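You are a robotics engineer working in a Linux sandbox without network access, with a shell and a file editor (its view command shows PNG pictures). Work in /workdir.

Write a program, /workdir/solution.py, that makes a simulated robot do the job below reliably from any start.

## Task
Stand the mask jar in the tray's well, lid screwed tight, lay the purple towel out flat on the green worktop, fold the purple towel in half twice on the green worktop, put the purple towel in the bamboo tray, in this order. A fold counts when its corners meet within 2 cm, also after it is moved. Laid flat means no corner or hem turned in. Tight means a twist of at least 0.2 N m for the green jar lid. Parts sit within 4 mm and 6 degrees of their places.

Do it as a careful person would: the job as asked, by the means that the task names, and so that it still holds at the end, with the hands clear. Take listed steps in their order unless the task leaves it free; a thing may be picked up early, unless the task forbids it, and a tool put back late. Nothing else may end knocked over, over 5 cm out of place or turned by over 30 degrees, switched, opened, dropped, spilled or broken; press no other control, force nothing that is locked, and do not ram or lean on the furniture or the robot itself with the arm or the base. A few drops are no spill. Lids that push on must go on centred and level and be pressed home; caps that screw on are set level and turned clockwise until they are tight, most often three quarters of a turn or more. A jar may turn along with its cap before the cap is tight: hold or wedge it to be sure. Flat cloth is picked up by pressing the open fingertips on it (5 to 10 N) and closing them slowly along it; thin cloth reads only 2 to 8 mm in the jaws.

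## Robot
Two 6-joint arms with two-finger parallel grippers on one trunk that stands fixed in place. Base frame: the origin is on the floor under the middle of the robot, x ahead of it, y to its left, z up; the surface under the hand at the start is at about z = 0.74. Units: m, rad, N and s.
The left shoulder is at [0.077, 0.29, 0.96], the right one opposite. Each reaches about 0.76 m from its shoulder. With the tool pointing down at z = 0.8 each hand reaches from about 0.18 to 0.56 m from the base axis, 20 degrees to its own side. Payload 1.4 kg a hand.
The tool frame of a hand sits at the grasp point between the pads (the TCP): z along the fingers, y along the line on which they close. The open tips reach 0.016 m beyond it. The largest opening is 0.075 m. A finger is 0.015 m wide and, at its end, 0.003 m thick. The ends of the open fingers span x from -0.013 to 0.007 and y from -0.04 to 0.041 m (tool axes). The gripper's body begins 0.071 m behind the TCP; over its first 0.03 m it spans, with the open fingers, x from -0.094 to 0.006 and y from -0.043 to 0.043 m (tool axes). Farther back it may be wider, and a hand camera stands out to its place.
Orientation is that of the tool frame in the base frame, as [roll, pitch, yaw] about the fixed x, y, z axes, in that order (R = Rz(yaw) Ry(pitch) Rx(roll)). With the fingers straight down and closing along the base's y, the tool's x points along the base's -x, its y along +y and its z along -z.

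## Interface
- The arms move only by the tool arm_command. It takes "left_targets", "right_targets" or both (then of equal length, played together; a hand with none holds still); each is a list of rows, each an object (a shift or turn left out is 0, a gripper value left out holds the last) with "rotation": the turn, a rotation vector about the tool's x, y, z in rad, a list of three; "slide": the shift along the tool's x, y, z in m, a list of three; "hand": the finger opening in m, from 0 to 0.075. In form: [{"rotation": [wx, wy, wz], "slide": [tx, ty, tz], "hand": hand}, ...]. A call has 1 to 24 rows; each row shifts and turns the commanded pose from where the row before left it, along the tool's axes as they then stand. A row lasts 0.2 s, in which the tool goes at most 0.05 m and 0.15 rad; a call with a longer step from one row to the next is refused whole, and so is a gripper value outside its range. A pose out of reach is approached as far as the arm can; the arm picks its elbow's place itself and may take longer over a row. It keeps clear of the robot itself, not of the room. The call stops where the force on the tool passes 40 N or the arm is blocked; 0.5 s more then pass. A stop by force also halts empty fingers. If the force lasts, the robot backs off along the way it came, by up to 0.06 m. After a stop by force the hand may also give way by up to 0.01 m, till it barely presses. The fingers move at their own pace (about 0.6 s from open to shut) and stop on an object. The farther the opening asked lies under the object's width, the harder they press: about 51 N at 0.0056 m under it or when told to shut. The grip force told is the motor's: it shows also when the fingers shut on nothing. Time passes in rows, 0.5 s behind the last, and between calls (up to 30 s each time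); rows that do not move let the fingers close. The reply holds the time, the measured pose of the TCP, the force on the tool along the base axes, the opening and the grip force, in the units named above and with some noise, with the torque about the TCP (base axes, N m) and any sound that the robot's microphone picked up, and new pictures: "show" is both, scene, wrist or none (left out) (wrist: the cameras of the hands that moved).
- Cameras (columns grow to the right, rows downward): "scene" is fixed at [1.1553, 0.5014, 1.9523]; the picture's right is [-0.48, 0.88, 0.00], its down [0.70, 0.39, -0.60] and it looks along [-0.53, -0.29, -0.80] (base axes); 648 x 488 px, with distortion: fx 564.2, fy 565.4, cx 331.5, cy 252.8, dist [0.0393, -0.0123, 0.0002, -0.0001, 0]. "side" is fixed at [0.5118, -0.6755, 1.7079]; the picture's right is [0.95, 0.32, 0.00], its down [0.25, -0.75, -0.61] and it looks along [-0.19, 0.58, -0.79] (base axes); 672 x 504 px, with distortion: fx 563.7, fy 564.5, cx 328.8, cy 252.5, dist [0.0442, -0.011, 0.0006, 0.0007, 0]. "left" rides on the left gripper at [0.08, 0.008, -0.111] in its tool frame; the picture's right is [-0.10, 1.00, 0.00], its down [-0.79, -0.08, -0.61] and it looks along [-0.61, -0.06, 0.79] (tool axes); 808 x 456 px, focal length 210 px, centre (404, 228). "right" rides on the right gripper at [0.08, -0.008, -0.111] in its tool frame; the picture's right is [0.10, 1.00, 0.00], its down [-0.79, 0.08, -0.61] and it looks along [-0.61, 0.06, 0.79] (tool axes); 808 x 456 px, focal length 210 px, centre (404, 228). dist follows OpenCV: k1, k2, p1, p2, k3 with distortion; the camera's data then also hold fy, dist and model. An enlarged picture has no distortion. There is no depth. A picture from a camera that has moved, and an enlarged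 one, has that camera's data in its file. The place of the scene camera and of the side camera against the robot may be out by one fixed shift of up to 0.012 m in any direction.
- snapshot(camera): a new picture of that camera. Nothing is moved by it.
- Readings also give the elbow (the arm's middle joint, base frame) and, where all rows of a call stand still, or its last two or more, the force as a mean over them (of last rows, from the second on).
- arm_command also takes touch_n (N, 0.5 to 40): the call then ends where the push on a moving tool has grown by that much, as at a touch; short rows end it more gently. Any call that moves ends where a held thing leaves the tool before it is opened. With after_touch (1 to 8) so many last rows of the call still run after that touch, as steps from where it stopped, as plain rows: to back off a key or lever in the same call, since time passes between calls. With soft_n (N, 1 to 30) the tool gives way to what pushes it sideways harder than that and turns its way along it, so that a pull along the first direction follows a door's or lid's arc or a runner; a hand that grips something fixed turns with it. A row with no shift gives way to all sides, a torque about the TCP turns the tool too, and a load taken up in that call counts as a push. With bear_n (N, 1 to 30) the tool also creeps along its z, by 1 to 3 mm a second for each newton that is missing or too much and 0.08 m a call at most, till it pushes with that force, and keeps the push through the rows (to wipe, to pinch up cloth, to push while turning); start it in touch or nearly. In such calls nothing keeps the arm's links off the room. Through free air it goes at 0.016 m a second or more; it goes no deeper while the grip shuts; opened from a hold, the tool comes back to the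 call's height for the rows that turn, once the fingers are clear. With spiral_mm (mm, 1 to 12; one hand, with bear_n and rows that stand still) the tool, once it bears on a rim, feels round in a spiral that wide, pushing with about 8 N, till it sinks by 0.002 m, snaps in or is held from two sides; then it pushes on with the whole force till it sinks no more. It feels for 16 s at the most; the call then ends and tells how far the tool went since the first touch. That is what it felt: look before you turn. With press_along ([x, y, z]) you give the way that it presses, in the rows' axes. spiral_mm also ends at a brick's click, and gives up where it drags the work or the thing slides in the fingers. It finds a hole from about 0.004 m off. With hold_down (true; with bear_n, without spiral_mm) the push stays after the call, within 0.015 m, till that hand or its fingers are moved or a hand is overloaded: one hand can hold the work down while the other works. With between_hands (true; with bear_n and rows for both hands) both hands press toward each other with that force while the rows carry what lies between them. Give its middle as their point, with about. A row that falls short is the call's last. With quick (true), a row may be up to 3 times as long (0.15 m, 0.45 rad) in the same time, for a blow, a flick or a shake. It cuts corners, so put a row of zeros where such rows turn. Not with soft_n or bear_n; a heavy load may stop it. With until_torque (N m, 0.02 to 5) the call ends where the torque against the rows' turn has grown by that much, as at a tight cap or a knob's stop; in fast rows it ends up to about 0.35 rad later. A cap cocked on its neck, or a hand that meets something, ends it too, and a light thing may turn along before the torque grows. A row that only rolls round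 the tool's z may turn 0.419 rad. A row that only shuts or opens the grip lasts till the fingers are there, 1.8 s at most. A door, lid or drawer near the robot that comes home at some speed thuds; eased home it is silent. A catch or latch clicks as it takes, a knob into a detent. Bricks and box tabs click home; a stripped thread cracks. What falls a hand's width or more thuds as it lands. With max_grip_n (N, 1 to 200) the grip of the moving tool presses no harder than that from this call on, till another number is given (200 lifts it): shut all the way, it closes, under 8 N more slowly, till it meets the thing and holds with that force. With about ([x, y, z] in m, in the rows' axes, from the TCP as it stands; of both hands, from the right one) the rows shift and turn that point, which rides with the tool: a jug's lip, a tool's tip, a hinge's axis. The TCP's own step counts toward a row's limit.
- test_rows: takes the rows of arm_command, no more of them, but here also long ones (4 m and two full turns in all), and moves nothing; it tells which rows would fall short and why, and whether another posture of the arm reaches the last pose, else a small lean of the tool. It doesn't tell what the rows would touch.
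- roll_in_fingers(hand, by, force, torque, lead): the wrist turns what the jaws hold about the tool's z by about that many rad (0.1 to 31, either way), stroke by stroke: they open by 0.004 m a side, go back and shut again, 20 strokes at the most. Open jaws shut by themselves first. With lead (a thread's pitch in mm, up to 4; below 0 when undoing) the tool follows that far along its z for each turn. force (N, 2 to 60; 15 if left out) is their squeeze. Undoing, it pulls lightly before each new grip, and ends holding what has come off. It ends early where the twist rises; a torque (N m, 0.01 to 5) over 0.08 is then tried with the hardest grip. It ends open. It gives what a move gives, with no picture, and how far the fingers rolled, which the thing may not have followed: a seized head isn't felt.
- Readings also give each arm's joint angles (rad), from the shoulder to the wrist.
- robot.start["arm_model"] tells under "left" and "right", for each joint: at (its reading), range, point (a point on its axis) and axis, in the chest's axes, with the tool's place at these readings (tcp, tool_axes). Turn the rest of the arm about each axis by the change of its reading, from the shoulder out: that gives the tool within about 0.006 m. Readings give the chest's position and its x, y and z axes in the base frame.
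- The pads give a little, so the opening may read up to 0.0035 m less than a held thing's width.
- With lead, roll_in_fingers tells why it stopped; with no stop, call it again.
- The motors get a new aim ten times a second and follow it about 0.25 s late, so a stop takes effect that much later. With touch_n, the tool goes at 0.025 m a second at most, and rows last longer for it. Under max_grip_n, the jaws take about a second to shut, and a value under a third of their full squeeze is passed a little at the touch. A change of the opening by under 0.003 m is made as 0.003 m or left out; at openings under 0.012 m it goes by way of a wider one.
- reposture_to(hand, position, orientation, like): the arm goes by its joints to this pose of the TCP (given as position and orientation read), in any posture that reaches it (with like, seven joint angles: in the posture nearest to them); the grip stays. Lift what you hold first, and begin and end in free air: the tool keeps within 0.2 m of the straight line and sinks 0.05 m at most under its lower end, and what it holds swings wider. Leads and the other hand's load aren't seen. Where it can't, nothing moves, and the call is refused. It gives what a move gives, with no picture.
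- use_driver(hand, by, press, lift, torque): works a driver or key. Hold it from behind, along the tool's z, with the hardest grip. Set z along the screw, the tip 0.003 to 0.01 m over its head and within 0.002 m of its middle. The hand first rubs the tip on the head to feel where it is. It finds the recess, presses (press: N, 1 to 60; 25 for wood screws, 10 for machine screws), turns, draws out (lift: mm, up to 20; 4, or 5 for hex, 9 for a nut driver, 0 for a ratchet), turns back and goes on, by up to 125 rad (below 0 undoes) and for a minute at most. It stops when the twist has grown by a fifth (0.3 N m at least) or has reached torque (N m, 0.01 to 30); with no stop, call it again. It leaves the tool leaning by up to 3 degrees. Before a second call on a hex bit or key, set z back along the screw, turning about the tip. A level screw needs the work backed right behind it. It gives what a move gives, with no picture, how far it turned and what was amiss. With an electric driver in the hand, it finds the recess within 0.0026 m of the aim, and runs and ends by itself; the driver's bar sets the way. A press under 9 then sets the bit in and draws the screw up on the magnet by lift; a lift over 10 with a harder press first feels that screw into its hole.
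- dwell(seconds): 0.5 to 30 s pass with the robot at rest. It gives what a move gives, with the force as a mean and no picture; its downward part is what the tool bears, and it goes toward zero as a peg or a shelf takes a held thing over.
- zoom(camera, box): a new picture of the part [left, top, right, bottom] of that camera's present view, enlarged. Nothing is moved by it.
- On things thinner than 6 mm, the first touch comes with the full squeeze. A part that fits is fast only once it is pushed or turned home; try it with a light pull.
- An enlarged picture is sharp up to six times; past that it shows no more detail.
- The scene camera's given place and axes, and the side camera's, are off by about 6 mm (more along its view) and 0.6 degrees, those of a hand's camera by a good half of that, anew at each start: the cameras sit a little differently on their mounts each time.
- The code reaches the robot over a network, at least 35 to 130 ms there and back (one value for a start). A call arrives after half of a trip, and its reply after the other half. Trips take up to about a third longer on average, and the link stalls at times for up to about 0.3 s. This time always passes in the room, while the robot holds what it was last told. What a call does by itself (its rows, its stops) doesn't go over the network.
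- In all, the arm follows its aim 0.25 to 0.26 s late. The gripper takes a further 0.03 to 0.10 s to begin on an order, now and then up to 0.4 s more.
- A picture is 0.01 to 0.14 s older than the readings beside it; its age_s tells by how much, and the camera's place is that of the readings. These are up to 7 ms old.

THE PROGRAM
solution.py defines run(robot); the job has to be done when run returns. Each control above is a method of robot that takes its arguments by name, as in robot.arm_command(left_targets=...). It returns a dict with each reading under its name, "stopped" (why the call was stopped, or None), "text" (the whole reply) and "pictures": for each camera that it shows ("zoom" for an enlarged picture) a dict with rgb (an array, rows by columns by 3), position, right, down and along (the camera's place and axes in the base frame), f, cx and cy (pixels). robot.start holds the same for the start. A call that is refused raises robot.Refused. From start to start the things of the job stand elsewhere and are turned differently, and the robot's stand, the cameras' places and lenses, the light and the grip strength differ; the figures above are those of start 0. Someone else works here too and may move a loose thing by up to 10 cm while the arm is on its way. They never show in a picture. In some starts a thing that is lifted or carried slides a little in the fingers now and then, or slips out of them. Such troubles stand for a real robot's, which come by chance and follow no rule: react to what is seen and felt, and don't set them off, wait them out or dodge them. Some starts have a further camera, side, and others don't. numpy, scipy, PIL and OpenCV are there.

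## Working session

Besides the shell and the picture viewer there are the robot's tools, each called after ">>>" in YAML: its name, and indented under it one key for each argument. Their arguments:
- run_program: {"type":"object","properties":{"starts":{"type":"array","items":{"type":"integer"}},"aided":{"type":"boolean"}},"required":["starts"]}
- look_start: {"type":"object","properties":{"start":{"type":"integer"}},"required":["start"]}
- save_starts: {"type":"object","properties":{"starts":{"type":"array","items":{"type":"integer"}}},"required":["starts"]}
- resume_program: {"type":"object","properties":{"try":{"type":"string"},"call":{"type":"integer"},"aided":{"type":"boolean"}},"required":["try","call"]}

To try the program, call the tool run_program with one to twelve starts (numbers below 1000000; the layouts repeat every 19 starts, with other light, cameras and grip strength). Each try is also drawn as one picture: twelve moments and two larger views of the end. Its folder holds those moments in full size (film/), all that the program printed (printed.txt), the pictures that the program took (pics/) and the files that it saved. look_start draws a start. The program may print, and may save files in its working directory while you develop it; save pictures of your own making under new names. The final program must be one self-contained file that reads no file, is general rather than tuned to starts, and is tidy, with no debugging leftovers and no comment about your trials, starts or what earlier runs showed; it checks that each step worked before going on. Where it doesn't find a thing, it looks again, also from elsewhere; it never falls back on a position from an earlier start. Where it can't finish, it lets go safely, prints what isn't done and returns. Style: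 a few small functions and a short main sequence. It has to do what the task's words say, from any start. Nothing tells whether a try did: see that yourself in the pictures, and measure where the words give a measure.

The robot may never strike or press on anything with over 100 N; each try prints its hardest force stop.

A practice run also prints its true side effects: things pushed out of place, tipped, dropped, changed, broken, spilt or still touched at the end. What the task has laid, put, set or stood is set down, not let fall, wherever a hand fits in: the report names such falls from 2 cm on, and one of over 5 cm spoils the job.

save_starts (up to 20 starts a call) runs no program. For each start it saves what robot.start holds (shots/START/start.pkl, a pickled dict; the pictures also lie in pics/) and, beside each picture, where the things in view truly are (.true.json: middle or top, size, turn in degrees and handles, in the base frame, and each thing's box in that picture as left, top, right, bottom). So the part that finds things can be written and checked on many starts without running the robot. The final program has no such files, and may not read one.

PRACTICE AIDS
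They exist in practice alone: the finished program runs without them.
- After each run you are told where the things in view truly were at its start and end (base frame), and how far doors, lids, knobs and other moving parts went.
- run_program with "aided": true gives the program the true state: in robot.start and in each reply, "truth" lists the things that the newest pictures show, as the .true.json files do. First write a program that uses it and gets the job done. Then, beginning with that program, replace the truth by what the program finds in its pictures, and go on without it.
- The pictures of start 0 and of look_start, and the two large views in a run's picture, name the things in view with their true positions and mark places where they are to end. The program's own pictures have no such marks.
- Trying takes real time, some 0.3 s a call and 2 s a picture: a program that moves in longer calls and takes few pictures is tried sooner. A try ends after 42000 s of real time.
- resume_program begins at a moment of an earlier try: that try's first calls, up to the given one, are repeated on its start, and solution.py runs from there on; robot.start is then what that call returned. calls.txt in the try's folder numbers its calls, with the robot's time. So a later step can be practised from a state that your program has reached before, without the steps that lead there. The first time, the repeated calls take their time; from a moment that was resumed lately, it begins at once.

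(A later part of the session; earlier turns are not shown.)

```bash
cd /workdir/dev && cat parts/d_jar.py
```

```text
# ---------------------------------------------------------------- the jar

PAD = np.array([-0.002, 0.0, 0.01])          # the middle of the fingertips' pads, in the tool's axes
LID_SET = 0.042                              # height of the lid's lower edge as it lies on the neck
WELL_FLOOR = 0.005
MEETING = np.array([0.35, 0.24]), 0.17       # where, and how high, both hands hold the jar
SIDE_START = at([0.3, -0.05], 0.22), facing(1.15, 0.8)
TIGHT = 0.4                                  # the twist at which the lid is left


class Hold:
    """How a thing sits in a hand: its foot in the tool's axes, and the hand's pitch with the thing upright."""

    def __init__(self, thing, pitch, foot=None):
        self.thing, self.pitch = thing, pitch
        self.foot = PAD - thing.level * facing(0, pitch)[2] if foot is None else foot

    def tool(self, point, height, yaw):
        """The tool's pose at which the thing stands upright with its foot at this height."""
        axes = facing(yaw, self.pitch)
        return at(point, height) - axes @ self.foot, axes

    def pose(self, tool, tilt=0.0):
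        """The thing's pose, if it has swung between the pads by tilt."""
        swing = turn([0, tilt, 0])
        return tool[0] + tool[1] @ (PAD + swing @ (self.foot - PAD)), tool[1] @ swing @ facing(0, self.pitch).T

    def note(self, tool, pose):
        up = pose[1][:, 2] @ tool[1]
        self.foot, self.pitch = (pose[0] - tool[0]) @ tool[1] * [1, 0, 1], np.arctan2(-up[0], -up[2])


def holds_round(arm):
    return 0.048 < arm.gap < 0.058


def outward(arm, point):
    return heading(point - arm.points[0, :2])


def yaws(body, arm, hold, point, height, spare=0.04):
    """The yaws at which the hand can set its thing down at a point, the most outward first."""
    for swing in sorted(np.arange(-1.8, 1.81, 0.15), key=abs):
        yaw = outward(arm, point) + swing
        if body.fits(arm, hold.tool(point, height + spare, yaw), hold.tool(point, height, yaw)):
            yield yaw


def choose_hold(body, arm, thing, point, goal, others):
    """The most upright hold that serves at the point and at the goal, with room for the fingers; and its yaw."""
    angles = outward(arm, point) + np.arange(-1.8, 1.81, 0.15)
    across = 0.042 * toward(angles + np.pi / 2).T
    room = np.minimum(*clearance(body, np.array([point + across, point - across]), others))
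    cost = 60 * np.maximum(0, 0.016 - room) + 0.05 * abs(angles - outward(arm, point))
    holds = [Hold(thing, pitch) for pitch in np.arange(0, 0.95, 0.12)]
    holds = [hold for hold in holds if next(yaws(body, arm, hold, *goal), None) is not None]
    for _, number, yaw in sorted((hold.pitch + one, number, yaw) for number, hold in enumerate(holds) for one, yaw in zip(cost, angles)):
        pose = holds[number].tool(point, 0, yaw)
        if body.fits(arm, pose, backed_off(pose, 0.06), shifted(pose, 0.03 * UP)):
            return holds[number], yaw
    raise Failed(f"the {arm.side} hand can't take {thing.name} there")


def check_hold(body, arm, hold, view=None):
    """Looks how the thing sits in the fingers now."""
    if not holds_round(arm):
        raise Failed(f"{hold.thing.name} isn't in the hand")
    tool = arm.pose
    place, axes = hold.pose(tool)
    view = view or look(body, arm, place + 1.5 * hold.thing.points @ axes.T)
    tilts = np.r_[0:0.1:0.025, -0.025:-0.1:-0.025, 0.1:0.5:0.05, -0.1:-0.5:-0.05]
    pose, score = match(view, hold.thing, [hold.pose(tool, tilt) for tilt in tilts], tool[1].T[::2], 0.008, ~view.clear)
    trace("hold", view, hold.thing, pose, score, hold.pitch, hold.foot)
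    hold.note(tool, pose)
    trace("held", hold.pitch, hold.foot)
    return pose


def close_on(body, arm, hold, point, yaw):
    """Finds a thing from just above it, and shuts the fingers on it."""
    thing = hold.thing
    above = (thing.height - thing.level + 0.025) / np.cos(hold.pitch)
    body.travel({arm: backed_off(hold.tool(point, 0, yaw), above)}, height=0.12, hand=OPEN, rest=2)
    point = measure(look(body, arm, surroundings(point, thing.height)), thing, point)
    pose = hold.tool(point, 0, yaw)
    body.settle(arm, backed_off(pose, above - 0.015), backed_off(pose, 0.006), pose)
    trace("at", arm, pose)
    hold.note(arm.pose, (at(point, 0), np.eye(3)))
    body.grip([arm], 0)
    if not holds_round(arm):
        raise Failed(f"the fingers missed {thing.name}")
    return point


def pick(body, arm, thing, point, goal, others=()):
    hold, yaw = choose_hold(body, arm, thing, point, goal, others)
    trace("pick", thing.name, hold.pitch, yaw)
    point = close_on(body, arm, hold, point, yaw)
    arm.load = hold, point
    body.go(arm, hold.tool(point, 0.025, yaw), step=0.015, rest=2)
    check_hold(body, arm, hold)
    return hold


def carry(body, arm, hold, point, height, yaw):
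    """Takes a held thing to hover at a point, no higher than what lies on the way demands."""
    start = hold.pose(arm.pose)[0][:2]
    crosses = clearance(body, np.linspace(start, point, 30), ()).min() < 0.035
    goal = hold.tool(point, height, yaw)
    body.travel({arm: goal}, height=goal[0][2] - TOP - height + (0.11 if crosses else 0.065), step=0.03, rest=2)


def align(body, arm, hold, target, point, yaw):
    """Brings a held thing just over a target, after a look past it at the target; gives where that is."""
    height = target.height + 0.02
    past = next(point + by * toward(yaw) for by in (0.05, 0.035, 0.02, 0)
                if by == 0 or body.fits(arm, hold.tool(point + by * toward(yaw), height, yaw)))
    carry(body, arm, hold, past, height, yaw)
    view = look(body, arm, np.r_[surroundings(point, target.height), surroundings(past, height + hold.thing.height)])
    point = measure(view, target, point, hidden=outline(view, hold.thing, check_hold(body, arm, hold, view)))
    body.go(arm, hold.tool(point, height, yaw), step=0.02)
    body.settle(arm, *(hold.tool(point, target.height + gap, yaw) for gap in (0.01, 0.004)))
    view = look(body, arm, surroundings(point, target.height + hold.thing.height))
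    held = check_hold(body, arm, hold, view)
    trace("second", measure(view, target, point, 0, outline(view, hold.thing, held), 0.004) - point, held[0] - at(point, target.height))
    body.settle(arm, hold.tool(point, target.height + 0.001, yaw))
    trace("aligned", hold.pose(arm.pose)[0] - at(point, target.height))
    return point


def press(body, arm, hold, point, height, yaw, force):
    """Lowers a held thing onto its seat; gives how far above the seat it stays."""
    body.settle(arm, hold.tool(point, height - arm.give(point, force), yaw))
    return hold.pose(arm.pose)[0][2] - TOP - height


def let_go(body, arm):
    """Takes the push off a thing, opens the fingers and draws them off it."""
    body.go(arm, arm.pose)
    body.grip([arm], OPEN)
    arm.load = None
    body.go(arm, backed_off(arm.aimed, 0.045))


def set_down(body, arm, hold, point):
    yaw = next(yaws(body, arm, hold, point, 0), None)
    if yaw is None:
        raise Failed(f"the {arm.side} hand can't set {hold.thing.name} down there")
    carry(body, arm, hold, point, 0.02, yaw)
    check_hold(body, arm, hold)
    body.settle(arm, hold.tool(point, 0.006, yaw))
    trace("down", press(body, arm, hold, point, 0, yaw, 3))
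    let_go(body, arm)


def free_spot(body, cost, others=()):
    """The place on the worktop with room for the jar and the fingers that costs least."""
    places = Grid((0.28, -0.3), (0.6, 0.5), 0.01).points.reshape(-1, 2)
    room = np.minimum(clearance(body, places, others), body.worktop.room(places))
    return places[np.argmin(cost(places) + 20 * np.maximum(0, 0.06 - room))]


def outside_zone(body, places, margin=0.0):
    """How far places lie outside the zone in which the left hand can turn freely while it points down."""
    distance = norm(places - body.left.points[0, :2])
    beyond = np.maximum.reduce([distance - 0.41, 0.29 - places[..., 0], places[..., 1] - body.worktop.left + 0.045])
    return np.maximum(0, beyond + margin)


def twist(body, arm, centre, angle, **options):
    """Turns the hand clockwise about the upright through centre, by the angle or as far as it can."""
    poses, (place, axes) = [], arm.aimed
    for swing in (turn(-part * UP) for part in np.sign(angle) * np.arange(0.12, abs(angle) + 0.01, 0.12)):
        pose = at(centre, 0) + swing @ (place - at(centre, 0)), swing @ axes
        if not body.fits(arm, shifted(pose, (arm.pose[0] - place) * UP)):
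            break
        poses.append(pose)
    return 0.12 * len(poses), body.go(arm, *poses, **options)


def put_lid_on(body, lid, jar):
    """Sets the lid on the neck and turns it till the jar, pressed on the worktop, turns along."""
    arm = body.left
    hold = pick(body, arm, LID, lid, (jar, LID_SET), [jar])
    yaw = max(yaws(body, arm, hold, jar, LID_SET))
    jar = align(body, arm, hold, OPEN_JAR, jar, yaw)
    arm.load = None
    trace("lid above seat", press(body, arm, hold, jar, LID_SET, yaw, 10))
    turned = twist(body, arm, jar, 3)[0]
    trace("turned", turned, arm)
    while turned < 5:
        jar = hold.pose(arm.pose)[0][:2]
        let_go(body, arm)
        hold = Hold(SHUT_JAR, 0.0)
        yaw = max(yaws(body, arm, hold, jar, 0))
        jar = close_on(body, arm, hold, jar, yaw)
        press(body, arm, hold, jar, 0, yaw, 14)
        turned += max(1, twist(body, arm, jar, 3)[0])
        trace("turned", turned, arm)
    let_go(body, arm)


def steady_jar(body, hold):
    """The right hand takes the jar's body from the side, while the left one holds it by the lid."""
    arm, foot = body.right, hold.pose(body.left.pose)[0]
    point, height, axes = foot[:2], foot[2] - TOP, facing(1.15, np.pi / 2)
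    body.travel({arm: SIDE_START}, hand=OPEN, rest=0)
    body.settle(arm, *(backed_off((foot + 0.015 * UP, axes), by) for by in (0.07, 0.045)))
    point = measure(look(body, arm, surroundings(point, height + 0.06, height)), JAR_FROM_BELOW, point, height, reach=0.012)
    body.settle(arm, *(backed_off((at(point, height + 0.015), axes), by) for by in (0.02, 0.006, 0)))
    trace("side", arm, point - foot[:2])
    body.grip([arm], 0)
    trace("side", arm, body.left)
    if not holds_round(arm):
        raise Failed("the right hand missed the jar")
    body.move({arm: [arm.pose] for arm in body.arms}, rest=2)


def draw_away(body):
    """The right hand lets go of the jar's body and leaves."""
    arm = body.right
    body.grip([arm], OPEN)
    body.go(arm, backed_off(arm.aimed, 0.07), SIDE_START, station(arm, REST))


def twist_felt(body):
    return (body.reply["left_wrist_torque"][2] - body.reply["right_wrist_torque"][2]) / 2


def screw_home(body, hold):
    """One stroke of the left hand against the right one; gives whether the lid is tight."""
    arm, start = body.left, body.left.aimed
    trace("stroke", arm, body.right)
    if twist(body, arm, hold.pose(arm.aimed)[0], 2.2, step=0.02, until_torque=0.25)[1]:
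        for _ in range(12):
            trace("tight", twist_felt(body), arm, body.right)
            if twist_felt(body) > TIGHT:
                return True
            body.send({arm: [{"rotation": [0, 0, 0.05]}, {}]})
            arm.aim = arm.aim[0], arm.aim[1] @ turn([0, 0, 0.05])
    body.grip([arm], OPEN)
    body.go(arm, start)
    body.settle(arm, hold.tool(*MEETING, heading(-start[1][:, 0])))
    body.grip([arm], 0)
    return False


def tighten(body, jar):
    """Lifts the jar by its lid and screws that tight against the other hand; gives how the jar is then held."""
    arm = body.left
    hold = pick(body, arm, SHUT_JAR, jar, MEETING)
    carry(body, arm, hold, *MEETING, 1.3)
    check_hold(body, arm, hold)
    steady_jar(body, hold)
    tight = any(screw_home(body, hold) for _ in range(4))
    draw_away(body)
    check_hold(body, arm, hold)
    if not tight:
        raise Failed("the lid did not get tight")
    return hold


def shared_spot(body):
    return free_spot(body, lambda places: np.maximum(*(norm(places - arm.points[0, :2]) for arm in body.arms)))


def move(body, thing, point, goal, others=()):
    set_down(body, body.left, pick(body, body.left, thing, point, (goal, 0), others), goal)


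def bring_near(body, thing, jar, others=()):
    move(body, thing, jar, free_spot(body, lambda places: 8 * outside_zone(body, places, 0.015) + norm(places - jar), others), others)


def stand_in_well(body, jar, well):
    arm = body.right
    hold = pick(body, arm, SHUT_JAR, jar, (well, WELL_FLOOR))
    yaw = next(yaws(body, arm, hold, well, WELL_FLOOR))
    well = align(body, arm, hold, WELL, well, yaw)
    body.settle(arm, hold.tool(well, 0.012, yaw))
    above = press(body, arm, hold, well, WELL_FLOOR, yaw, 5)
    trace("seated", above)
    if above > 0.006:
        raise Failed("the jar did not go into the well")
    let_go(body, arm)


def jar_step(body):
    """Looks where the jar and its lid are and takes the next step; gives whether the closed jar stands in the well."""
    scan(body)
    lid = spot(body, LID)
    trace("step", lid, lid_height(body, lid))
    if lid_height(body, lid) < 0.028:
        jar, body.tight = spot(body, OPEN_JAR), False
        if outside_zone(body, jar):
            bring_near(body, OPEN_JAR, jar, [lid])
        else:
            put_lid_on(body, lid, jar)
        return False
    jar, (end, along) = spot(body, SHUT_JAR), find_tray(body)
    well, shared = end - 0.04 * along, shared_spot(body)
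    if not body.tight and outside_zone(body, jar, -0.02):
        bring_near(body, SHUT_JAR, jar)
    elif not body.tight:
        hold, body.tight = tighten(body, jar), True
        set_down(body, body.left, hold, shared if any(True for _ in yaws(body, body.left, hold, shared, 0)) else jar)
    elif norm(jar - well) < 0.015:
        return True
    elif norm(jar - body.right.points[0, :2]) > norm(shared - body.right.points[0, :2]) + 0.03 and jar[1] > 0:
        move(body, SHUT_JAR, jar, shared)
    else:
        stand_in_well(body, jar, well)
    return False


def put_back(body):
    """After a mishap: sets down what a hand still carries where it came from, and opens the hands."""
    if abs(body.right.pose[1][2, 2]) < 0.5:
        draw_away(body)
    for arm in body.arms:
        if arm.load and holds_round(arm):
            (hold, point), arm.load = arm.load, None
            set_down(body, arm, hold, point)
        elif arm.pose[0][2] < TOP + 0.1:
            let_go(body, arm)


def persist(body, step, tidy, times):
    """Repeats a step till it says that its part of the job is done."""
    for _ in range(times):
        try:
            if step(body):
                return
        except Failed as mishap:
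            print("Trying again:", mishap)
            trace("FAILED", mishap)
            tidy(body)
    raise Failed("it did not work in all tries")
```

```bash
cd /workdir/dev && cat harness.py && cat sd.sh && cat util.py && cat build.py && cat mm.py mz.py
```

```text
import pickle, os, time
np.set_printoptions(suppress=True, precision=1, linewidth=200)
OUT = open('dev.txt', 'w')
def say(*a):
    print(*a, file=OUT, flush=True)
class Counting:
    def __init__(s, r): s.watch = 0; s.r = r; s.n = 0; s.truth = {}; s.note(r.start)
    def note(s, reply):
        for t in reply.get('truth') or []: s.truth[t['name']] = t
    def __getattr__(s, k):
        f = getattr(s.r, k)
        if k in ('start', 'Refused'): return f
        def g(**kw):
            if k=='arm_command' and 'show' not in kw and getattr(s,'watch',0): kw['show']='wrist'
            s.n += 1; reply = f(**kw); s.note(reply)
            odd = [l[:300] for l in reply['text'].split('\n') if not l.startswith(('left_', 'right_', 'chest', 't:', 'left joints allow', 'right joints allow', 'stops so far', 'picture'))]
            if odd and k not in ('snapshot', 'zoom', 'test_rows'): say('  !', s.n, k, odd)
            return reply
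        return g
def save_state(b, **extra):
    st = dict(arms=[{k: v for k, v in a.__dict__.items() if k != 'reply'} for a in b.arms], top=b.worktop.numbers, n=b.robot.n, truth=b.robot.truth,
              extra={**getattr(b, 'extra', {}), **extra}, model=b.start0)
    b.extra = st['extra']
    pickle.dump(st, open(f'state_{b.robot.n}.pkl', 'wb')); say('STATE saved at call', b.robot.n)
def begin(robot, state=None):
    r = Counting(robot)
    if state is None:
        b = Body(r); b.start0 = {k: v for k, v in robot.start.items() if k != 'pictures'}; b.views = survey(b)
        keep_all('views',b.views)
        T = r.truth; c = T.get('green worktop', {}).get('top'); w = b.worktop
        b.extra = {}
        if c:
            mid = np.array([w.far - .305 - .003, (w.left + w.right) / 2 + .001]); b.extra['gauge'] = (np.array(c[:2]), mid, w.numbers[0])
        save_state(b); return b
    st = pickle.load(open(state, 'rb')); b = Body.__new__(Body); b.robot = r; r.n = st['n']; r.truth = {**st['truth'], **r.truth}
    b.left, b.right = b.arms = Arm.__new__(Arm), Arm.__new__(Arm)
    for a, d in zip(b.arms, st['arms']): a.__dict__.update(d)
    b.worktop = Worktop(st['top']); b.extra = st['extra']; b.start0 = st['model']; b.reply = robot.start
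    if 'left_position' in robot.start: b.take(robot.start)
    return b
def mine(b, p):
    c, mid, yaw = b.extra['gauge']; p = np.array(p, float); out = p.copy()
    out[..., :2] = (p[..., :2] - c + mid) @ turn([0, 0, yaw])[:2, :2].T; return out
def true_of(b, name, key='centre'): return mine(b, b.robot.truth[name][key])
def keep(name, v):
    d = dict(rgb=v.rgb, focal=v.focal, centre=v.centre, place=v.place, axes=v.axes, colour=v.arm.colour, arm=v.arm.side if v.arm else None)
    pickle.dump(d, open(name + '.view', 'wb'))
def tell(b, arm, tag=''):
    r = b.reply; s = arm.side
    say(b.robot.n, tag, 't', r['t'], 'p', (arm.pose[0] - TOP * UP) * 1e3, 'F', r.get(s + '_mean force', r[s + '_wrist_force']), 'Tq', r[s + '_wrist_torque'], 'gap', r[s + '_finger_gap'], r[s + '_grip_force'], 'miss', (arm.measured[0] - arm.aim[0]) * 1e3)
def box(c,r,h): return np.array([[c[0]+i*r,c[1]+j*r,TOP+k*h] for i in(-1,1) for j in(-1,1) for k in(0,1)])
def towel(b,tag=''):
    t=b.robot.truth['purple towel'];c=mine(b,t['own_corners'])
    say('   towel',tag,((c-TOP*UP)*1e3).round().astype(int).tolist(),'top',round(t['top_z']-TOP,3),'open',t['lies_open'],'sides',norm(c-np.roll(c,-1,0))*1e3,{k:v for k,v in t.items() if k not in('name','centre','corners','top_z','own_corners','lies_open','box')})
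    return c
def shot(b,name,cam='scene'):
    r=b.robot.snapshot(camera=cam);cv2.imwrite(name+'.png',r['pictures'][cam]['rgb'][...,::-1])
def pinch0(b,spots,opening=.04,depth=.004,rows=5):
    b.move({a:[(at(p,.06),F)] for a,(p,F) in spots.items()},hand=opening,rest=0)
    b.move({a:[(at(p,.03),F),(at(p,depth),F)] for a,(p,F) in spots.items()},rest=2,step=.015)
    for a in spots: tell(b,a,'pressed')
    b.send({a:[{'hand':h} for h in np.linspace(opening,0,rows+1)[1:].tolist()]+[{}] for a in spots},show='wrist')
    for a in spots: tell(b,a,'shut')
def depth(a,p,force): return force*norm(np.array(p[:2])-a.points[1][:2])**2/60
def pinch1(b,spots,opening=.05,force=8,layers=1,grip=30,above=.06):
    h=.018+.003*layers
    b.move({a:[(at(p,above),F)] for a,(p,F) in spots.items()},hand=opening,rest=0)
    b.move({a:[(at(p,h+.012),F),(at(p,h-depth(a,p,force)),F)] for a,(p,F) in spots.items()},rest=1,step=.015)
    for a in spots: tell(b,a,'pressed')
    b.send({a:[{'hand':0},{}] for a in spots},max_grip_n=grip)
    for a in spots: tell(b,a,'shut')
def fold1(b,c):
    L,R=b.arms;far={R:c[1,:2],L:c[2,:2]}
    P={a:far[a]+[-.033,-a.sign*.014] for a in b.arms}
    F=lambda a:facing(-a.sign*np.pi/2)
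    pinch1(b,{a:(P[a],F(a)) for a in b.arms},opening=.045)
    yc=(P[L][1]+P[R][1])/2
    def both(*path,**k): return b.move({a:[(at([x if x else P[a][0],yc+a.sign*.208 if x else P[a][1]],h),F(a)) for x,h in path] for a in b.arms},**k)
    both((0,.04),(.48,.2),(.52,.31),step=.03,rest=2)
    both((.44,.26),(.31,.13),step=.03,rest=1);shot(b,'f1a');c=towel(b)
    free={R:c[0,:2],L:c[3,:2]}
    def fin(*path,**k): return b.move({a:[(at(free[a]+[dx,-a.sign*.011],h),F(a)) for dx,h in path] for a in b.arms},**k)
    fin((-.11,.105),(-.065,.06),(-.048,.035),(-.048,.012),step=.02);shot(b,'f1b');towel(b);tell(b,L);tell(b,R)
    fin((-.014,.012),step=.006,hand=(.004,.07));tell(b,L);tell(b,R)
    fin((-.014,.06),(-.06,.16));shot(b,'f1c');return towel(b,'FOLD1')
def spread(c): return "spread %.0f"%(max(norm(c[i,:2]-c[j,:2]) for i in range(4) for j in range(i))*1e3)
def purple(v): return norm(v.tint-[-.54,-.78])<.35
def rect_of(b,views,h=.008):
    g=Grid();m=largest(g.share(views,lambda v:purple(v)&(v.beside_hand()>0),h)[0]>.3)
    r=cv2.minAreaRect((g.points[m]*1e3).astype(np.float32));p=cv2.boxPoints(r)/1e3
    say('rect',(p*1e3).round().tolist());return p
def scoop_pose(arm,point,way,tilt,h,opening=OPEN,flip=1):
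    F=facing(heading(way)-flip*np.pi/2,0,flip*tilt)
    low=-np.sign(F[2,1])
    return at(point,h)-F@[0,low*(opening/2+.003),TIP],F
def crease_pose(pin,way,gap,tilt,h,flip=1):
    F=facing(heading(way)-flip*np.pi/2,0,flip*tilt)
    return at(pin,h)-F@[0,flip*(gap/2+.0015),TIP],F
def crease_grip(b,arm,e,way,D=.05,t0=.15,t1=.15,force=7,flip=1,n=14):
    pin=e+D*way;h=.012-depth(arm,pin,force)
    b.go(arm,crease_pose(pin,way,OPEN,t0,.07,flip),hand=OPEN,rest=0)
    b.go(arm,crease_pose(pin,way,OPEN,t0,.035,flip),crease_pose(pin,way,OPEN,t0,h,flip),step=.012);tell(b,arm,'pressed')
    gaps=np.linspace(OPEN,.018,n+1)[1:]
    rows,arm.aim=arm.rows_to([crease_pose(pin,way,g,t,h,flip) for g,t in zip(gaps,np.linspace(t0,t1,n+1)[1:])])
    for r,g in zip(rows,gaps): r['hand']=float(g)
    b.send({arm:rows});tell(b,arm,'narrow')
    b.send({arm:[{'hand':0},{}]},max_grip_n=30);tell(b,arm,'shut')
def pattern(b,u,tag=''):
    t=b.robot.truth['purple towel'];c=mine(b,t['own_corners']);d=(c[:,:2]-c[:,:2].mean(0))*1e3;u=toward(u)
    say('   ',tag,'at',(c.mean(0)[:2]*1e3).round(),'along',(d@u).round(),'across',(d@[-u[1],u[0]]).round(),'z',((c[:,2]-TOP)*1e3).round(),spread(c),'top',round(t['top_z']-TOP,3))
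    return c
def stack(b,u,tag='',order=(1,0,3,2)):
    t=b.robot.truth['purple towel'];c=mine(b,t['own_corners'])[list(order)];d=(c[:,:2]-c[:,:2].mean(0))*1e3;u=toward(u);I=lambda a:np.round(a).astype(int).tolist()
    say(tag,'at',I(c.mean(0)[:2]*1e3),'along',I(d@u),'across',I(d@[-u[1],u[0]]),'z',I((c[:,2]-TOP)*1e3),spread(c))
    return c
def rpy(arm):
    F=arm.pose[1];z=F[:,2];return np.round([np.arcsin(z[0]),np.arcsin(z[1]),heading(-F[:,0])],2).tolist()
def flip2(b,D=.05,w=.03,s=.03,tilt=0.,pitch=.15,rim=-.253,pics=True):
    L,R=b.arms;c=towel(b)
    b.go(L,(at([.3,.33],.22),facing(0)))
    u=unit(c[2:,:2].mean(0)-c[:2,:2].mean(0));n=np.array([u[1],-u[0]]);A=heading(n)
    P=c[:2,:2].mean(0)-w*n+(D-.039)*u
    pinch1(b,{R:(P,facing(A,pitch,.1))},opening=.075,layers=2,force=11);towel(b)
    if pics: keep('p',look(b,R,box(R.pose[0],.05,.04)))
    def go(*path,**k): return b.go(R,*[(at(p,h),facing(A,pitch,r)) for p,h,r in path],**k)
    go((P,.04,.1),([P[0],rim+.0],.13,0),([P[0],rim-.05],.19,0),step=.025);c=towel(b)
    if pics: shot(b,'s2')
    E=c[2:,:2].mean(0);u=toward(np.pi/2);n=toward(0);A=0
    T=E-w*n
    go((T-.22*u,.17,0),(T-.15*u,.155,0),step=.025);c=towel(b);E=c[2:,:2].mean(0);T=E-w*n
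    if pics: shot(b,'s3');keep('q',look(b,R))
    go((T-.09*u,.11,-tilt/2),(T-s*u,.055,-tilt),step=.02);towel(b);tell(b,R);say(rpy(R))
    if pics: shot(b,'s4');keep('r',look(b,R,box(R.pose[0],.06,.04)))
    b.send({R:[{'hand':.075},{}]});shot(b,'s5');stack(b,np.pi/2,'open',(2,3,0,1))
    go((T+(.05-s)*u,.055,-tilt),step=.015)
    go((T+(.04-s)*u,.12,0),(T-.1*u-.03*n,.2,0));shot(b,'s6');return stack(b,np.pi/2,'FOLD2',(2,3,0,1))
def grab(b,arm,e,way,D=.055,tilt=.15,force=7):
    P=e+(D-.039)*way
    pinch1(b,{arm:(P,facing(heading(way)-np.pi/2,0,tilt))},opening=.075,layers=2.5,force=force)
    return P
def flip1(b,D=.035,w=.022,s=.02,shear=.007,goal=.45,op=.055,pics=True,hold=False):
    L,R=b.arms;c=towel(b);c=c[:,:2]
    o=np.argsort(c[:,0]);near=c[o[:2]][np.argsort(-c[o[:2],1])];fi=o[2:][np.argsort(-c[o[2:],1])]
    P={a:near[k]+[D-op/2-.0015,-a.sign*w] for k,a in enumerate(b.arms)}
    F=lambda a,r=0:facing(-a.sign*np.pi/2,0,a.sign*r)
    pinch1(b,{a:(P[a],F(a,.06)) for a in b.arms},opening=op,force=8);towel(b)
    if pics: keep('f1p',look(b,L,box(L.pose[0],.05,.04)))
    def both(f,*path,**k): return b.move({a:[(at(f[a]+[dx,0],h),F(a)) for dx,h in path] for a in b.arms},**k)
    both(P,(0,.04),step=.025,rest=0)
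    G={a:np.array([goal-.2,P[a][1]]) for a in b.arms}
    both(G,(0,.11),step=.025);c=towel(b)[:,:2]
    if pics: shot(b,'f1a')
    T={a:c[fi[k]]+[0,shear-a.sign*(w+.002)] for k,a in enumerate(b.arms)}
    both(T,(-.14,.105),(-.09,.09),(-.055,.06),(-s,.045),step=.02);towel(b);tell(b,L);tell(b,R)
    if pics: shot(b,'f1b');keep('f1q',look(b,L,box(L.pose[0],.05,.04)))
    if hold: return T
    b.send({a:[{'hand':.075},{}] for a in b.arms})
    both(T,(0,.045),(0,.1),(-.1,.18));shot(b,'f1c');return towel(b,'FOLD1')
def into_tray(b,c,A,near,yc,D=.06,w=.035,pics=True):
    L,R=b.arms;O=(2,3,0,1);u=toward(A);n=toward(A-np.pi/2)
    P=c[:,:2].mean(0)-w*n-(D-.039)*u
    pinch1(b,{R:(P,facing(A-np.pi/2,.25,-.15))},opening=.075,layers=2.5,force=12)
    def go(name,*path,**k):
        b.go(R,*[(at([x,y],h),facing(np.radians(a),0,r)) for x,y,h,a,r in path],**{'step':.02,**k})
        if name and pics: shot(b,name);stack(b,np.radians(path[-1][3]+90),name,O)
    y=yc+.065-w;a=np.degrees(A)-90
    go('',(*P,.06,a,0),(P[0]-.02,P[1]-.05,.15,0,0),(.37,-.15,.25,0,0))
    go('t2',(near+.2,y,.25,90,0),(near+.24,y,.245,90,0),rest=3)
    go('t3',(near+.24,y,.215,90,0),(near+.175,y,.18,90,0),(near+.11,y,.11,90,0),(near+.07,y,.055,90,0))
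    b.send({R:[{'hand':.075},{}]});go('t4',(near+.069,y,.055,90,0))
    go('t5',(near+.035,y,.06,90,.2),(near+.01,y,.07,90,.45),step=.012);tell(b,R)
    go('',(near+.04,y,.13,90,.3),(.36,-.15,.2,0,0),step=.035);shot(b,'t6');stack(b,np.pi,'END',O)

def keep_all(name,views):
    pickle.dump([dict(rgb=v.rgb, focal=v.focal, centre=v.centre, place=v.place, axes=v.axes, colour=v.arm.colour, arm=v.arm.side) for v in views],open(name+'.pkl','wb'))
TR={'n':0,'b':None}
def trace(tag,*a):
    b=TR['b'];out=[]
    if a and isinstance(a[0],View):
        v,th,pose=a[:3];I=v.rgb.copy()
        for p in v.pixels(pose[0]+th.points@pose[1].T): cv2.circle(I,(int(p[0]+.5),int(p[1]+.5)),1,(255,0,0),-1)
        TR['n']+=1;cv2.imwrite(f"m{TR['n']}.png",I[::-1,::-1,::-1]);keep(f"m{TR['n']}",v);out.append(f"[m{TR['n']}] {th.name}")
        a=((pose[0]-TOP*UP),)+a[3:]
    for x in a:
        if isinstance(x,Arm):
            r=b.reply;out.append(f"p {np.round((x.pose[0]-TOP*UP)*1e3,1)} {rpy(x)} F {r[x.side+'_wrist_force']} tz {r[x.side+'_wrist_torque'][2]} gap {x.gap}")
        elif isinstance(x,tuple): out.append(str(np.round((x[0]-TOP*UP)*1e3,1)))
        elif isinstance(x,np.ndarray): out.append(str(np.round(x*1e3,1)))
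        elif isinstance(x,float): out.append(f'{x:.4g}' if abs(x)<.1 else f'{x:.2f}')
        else: out.append(str(x))
    say(b.robot.n,tag,*out)
    T=b.robot.truth
    if getattr(b.robot,'watch',0) and tag in('turned','down','lid above seat','tight','seated','aligned') and 'mask jar' in T:
        say('      true',*[f"{n[-3:]} {np.round((true_of(b,n)-TOP*UP)*1e3).astype(int)} yaw {T[n]['yaw']} tilt {T[n]['tilt']}" for n in('green jar lid','mask jar')])
_begin=begin
def begin(*a):
    b=_begin(*a);TR['b']=b
    for arm in b.arms: arm.__dict__.setdefault('lost',False);arm.__dict__.setdefault('load',None)
    return b
sed 's/Tq \[[^]]*\]//; s/ top [0-9.]*//; s/ {}//' /workdir/runs/$1/dev.txt | cut -c1-220
import json,pickle,numpy as np,cv2
def load(i): return pickle.load(open(f'/workdir/shots/{i}/start.pkl','rb'))
def truth(i):
    d={}
    for c in ['scene','side','left','right']:
        try: t=json.load(open(f'/workdir/shots/{i}/pics/000_{c}.true.json'))
        except FileNotFoundError: continue
        for k in t['things']: d.setdefault(k['name'],k)
    return d
def proj(p,X):
    X=np.atleast_2d(np.asarray(X,float))-np.asarray(p['position'])
    x=X@np.asarray(p['right']);y=X@np.asarray(p['down']);z=X@np.asarray(p['along'])
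    x=x/z;y=y/z
    if 'dist' in p:
        k1,k2,p1,p2,k3=p['dist'];r=x*x+y*y;s=1+k1*r+k2*r*r+k3*r**3
        x,y=x*s+2*p1*x*y+p2*(r+2*x*x),y*s+p1*(r+2*y*y)+2*p2*x*y
    u=np.c_[p['cx']+p['f']*x,p['cy']+p.get('fy',p['f'])*y]
    u[z<0.01]=np.nan
    return u
def montage(ims,cols,path,size=None):
    if size: ims=[cv2.resize(i,size,interpolation=cv2.INTER_AREA) for i in ims]
    H=max(i.shape[0] for i in ims);W=max(i.shape[1] for i in ims)
    rows=(len(ims)+cols-1)//cols
    m=np.zeros((H*rows,W*cols,3),np.uint8)
    for j,i in enumerate(ims):
        if i.ndim==2: i=np.dstack([i]*3)
        m[(j//cols)*H:(j//cols)*H+i.shape[0],(j%cols)*W:(j%cols)*W+i.shape[1]]=i
    cv2.imwrite(path,m[:,:,::-1])
def lview(path):
    import lib
    d=pickle.load(open(path,'rb'));v=lib.View.__new__(lib.View);v.__dict__.update(d);return v

def lviews(path):
    import lib
    out=[]
    for d in pickle.load(open(path,'rb')):
        v=lib.View.__new__(lib.View);v.__dict__.update(d);out.append(v)
    return out
def lstate(run,n=8):
    import lib
    st=pickle.load(open(f'/workdir/runs/{run}/state_{n}.pkl','rb'));b=lib.Body.__new__(lib.Body)
    b.left,b.right=b.arms=lib.Arm.__new__(lib.Arm),lib.Arm.__new__(lib.Arm)
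    for a,d in zip(b.arms,st['arms']): a.__dict__.update(d)
    b.worktop=lib.Worktop(st['top']);b.truth=st['truth'];c,mid,yaw=st['extra']['gauge']
    def mine(p):
        p=np.array(p,float);o=p.copy();o[...,:2]=(p[...,:2]-c+mid)@lib.turn([0,0,yaw])[:2,:2].T;return o
    b.mine=mine;return b

import types
def fix(v):
    v.arm=types.SimpleNamespace(side=v.arm,colour=v.colour);v.focal=float(np.ravel(v.focal)[0]);return v
_lv,_lvs=lview,lviews
lview=lambda p:fix(_lv(p))
def lviews(p):
    import lib
    vs=[fix(v) for v in _lvs(p)]
    if p.endswith('/views.pkl'):
      for s in('left','right'):
        c=lib.worktop_colour([v for v in vs if v.arm.side==s])
        for v in vs:
            if v.arm.side==s: v.arm.colour=c
      vs.sort(key=lambda v:v.arm.side)
    return vs
import sys,glob
src=''.join(open(f).read() for f in sorted(glob.glob('/workdir/dev/parts/*.py')))
open('/workdir/dev/lib.py','w').write(src)
if len(sys.argv)>1:
    open('/workdir/solution.py','w').write(src+''.join(open('/workdir/dev/'+f).read() for f in sys.argv[1:] if f!='final'))
import sys
from util import *
run=sys.argv[1];cols=int(sys.argv[2]);w=int(sys.argv[3])
montage([cv2.imread(f'/workdir/runs/{n if "/" in n else run+"/"+n}.png')[...,::-1] for n in sys.argv[4:]],cols,'/workdir/pics/m.png',size=(w,w*456//808))
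import sys
from util import *
run=sys.argv[1];cols=int(sys.argv[2]);l,t,r,b=map(int,sys.argv[3].split(','));ims=[]
for n in sys.argv[4:]:
    if n.endswith('.v'):
        i=pickle.load(open(f'/workdir/runs/{run}/{n}iew','rb'))['rgb'][::-1,::-1];H,W=i.shape[:2];w=int(H*(r-l)/(b-t));x=max(0,(W-w)//2)
        ims.append(cv2.resize(i[:,x:x+w],(r-l,b-t),interpolation=cv2.INTER_AREA))
    else: ims.append(cv2.imread(f'/workdir/runs/{run}/{n}.png')[t:b,l:r,::-1])
montage(ims,cols,'/workdir/pics/m.png')
```

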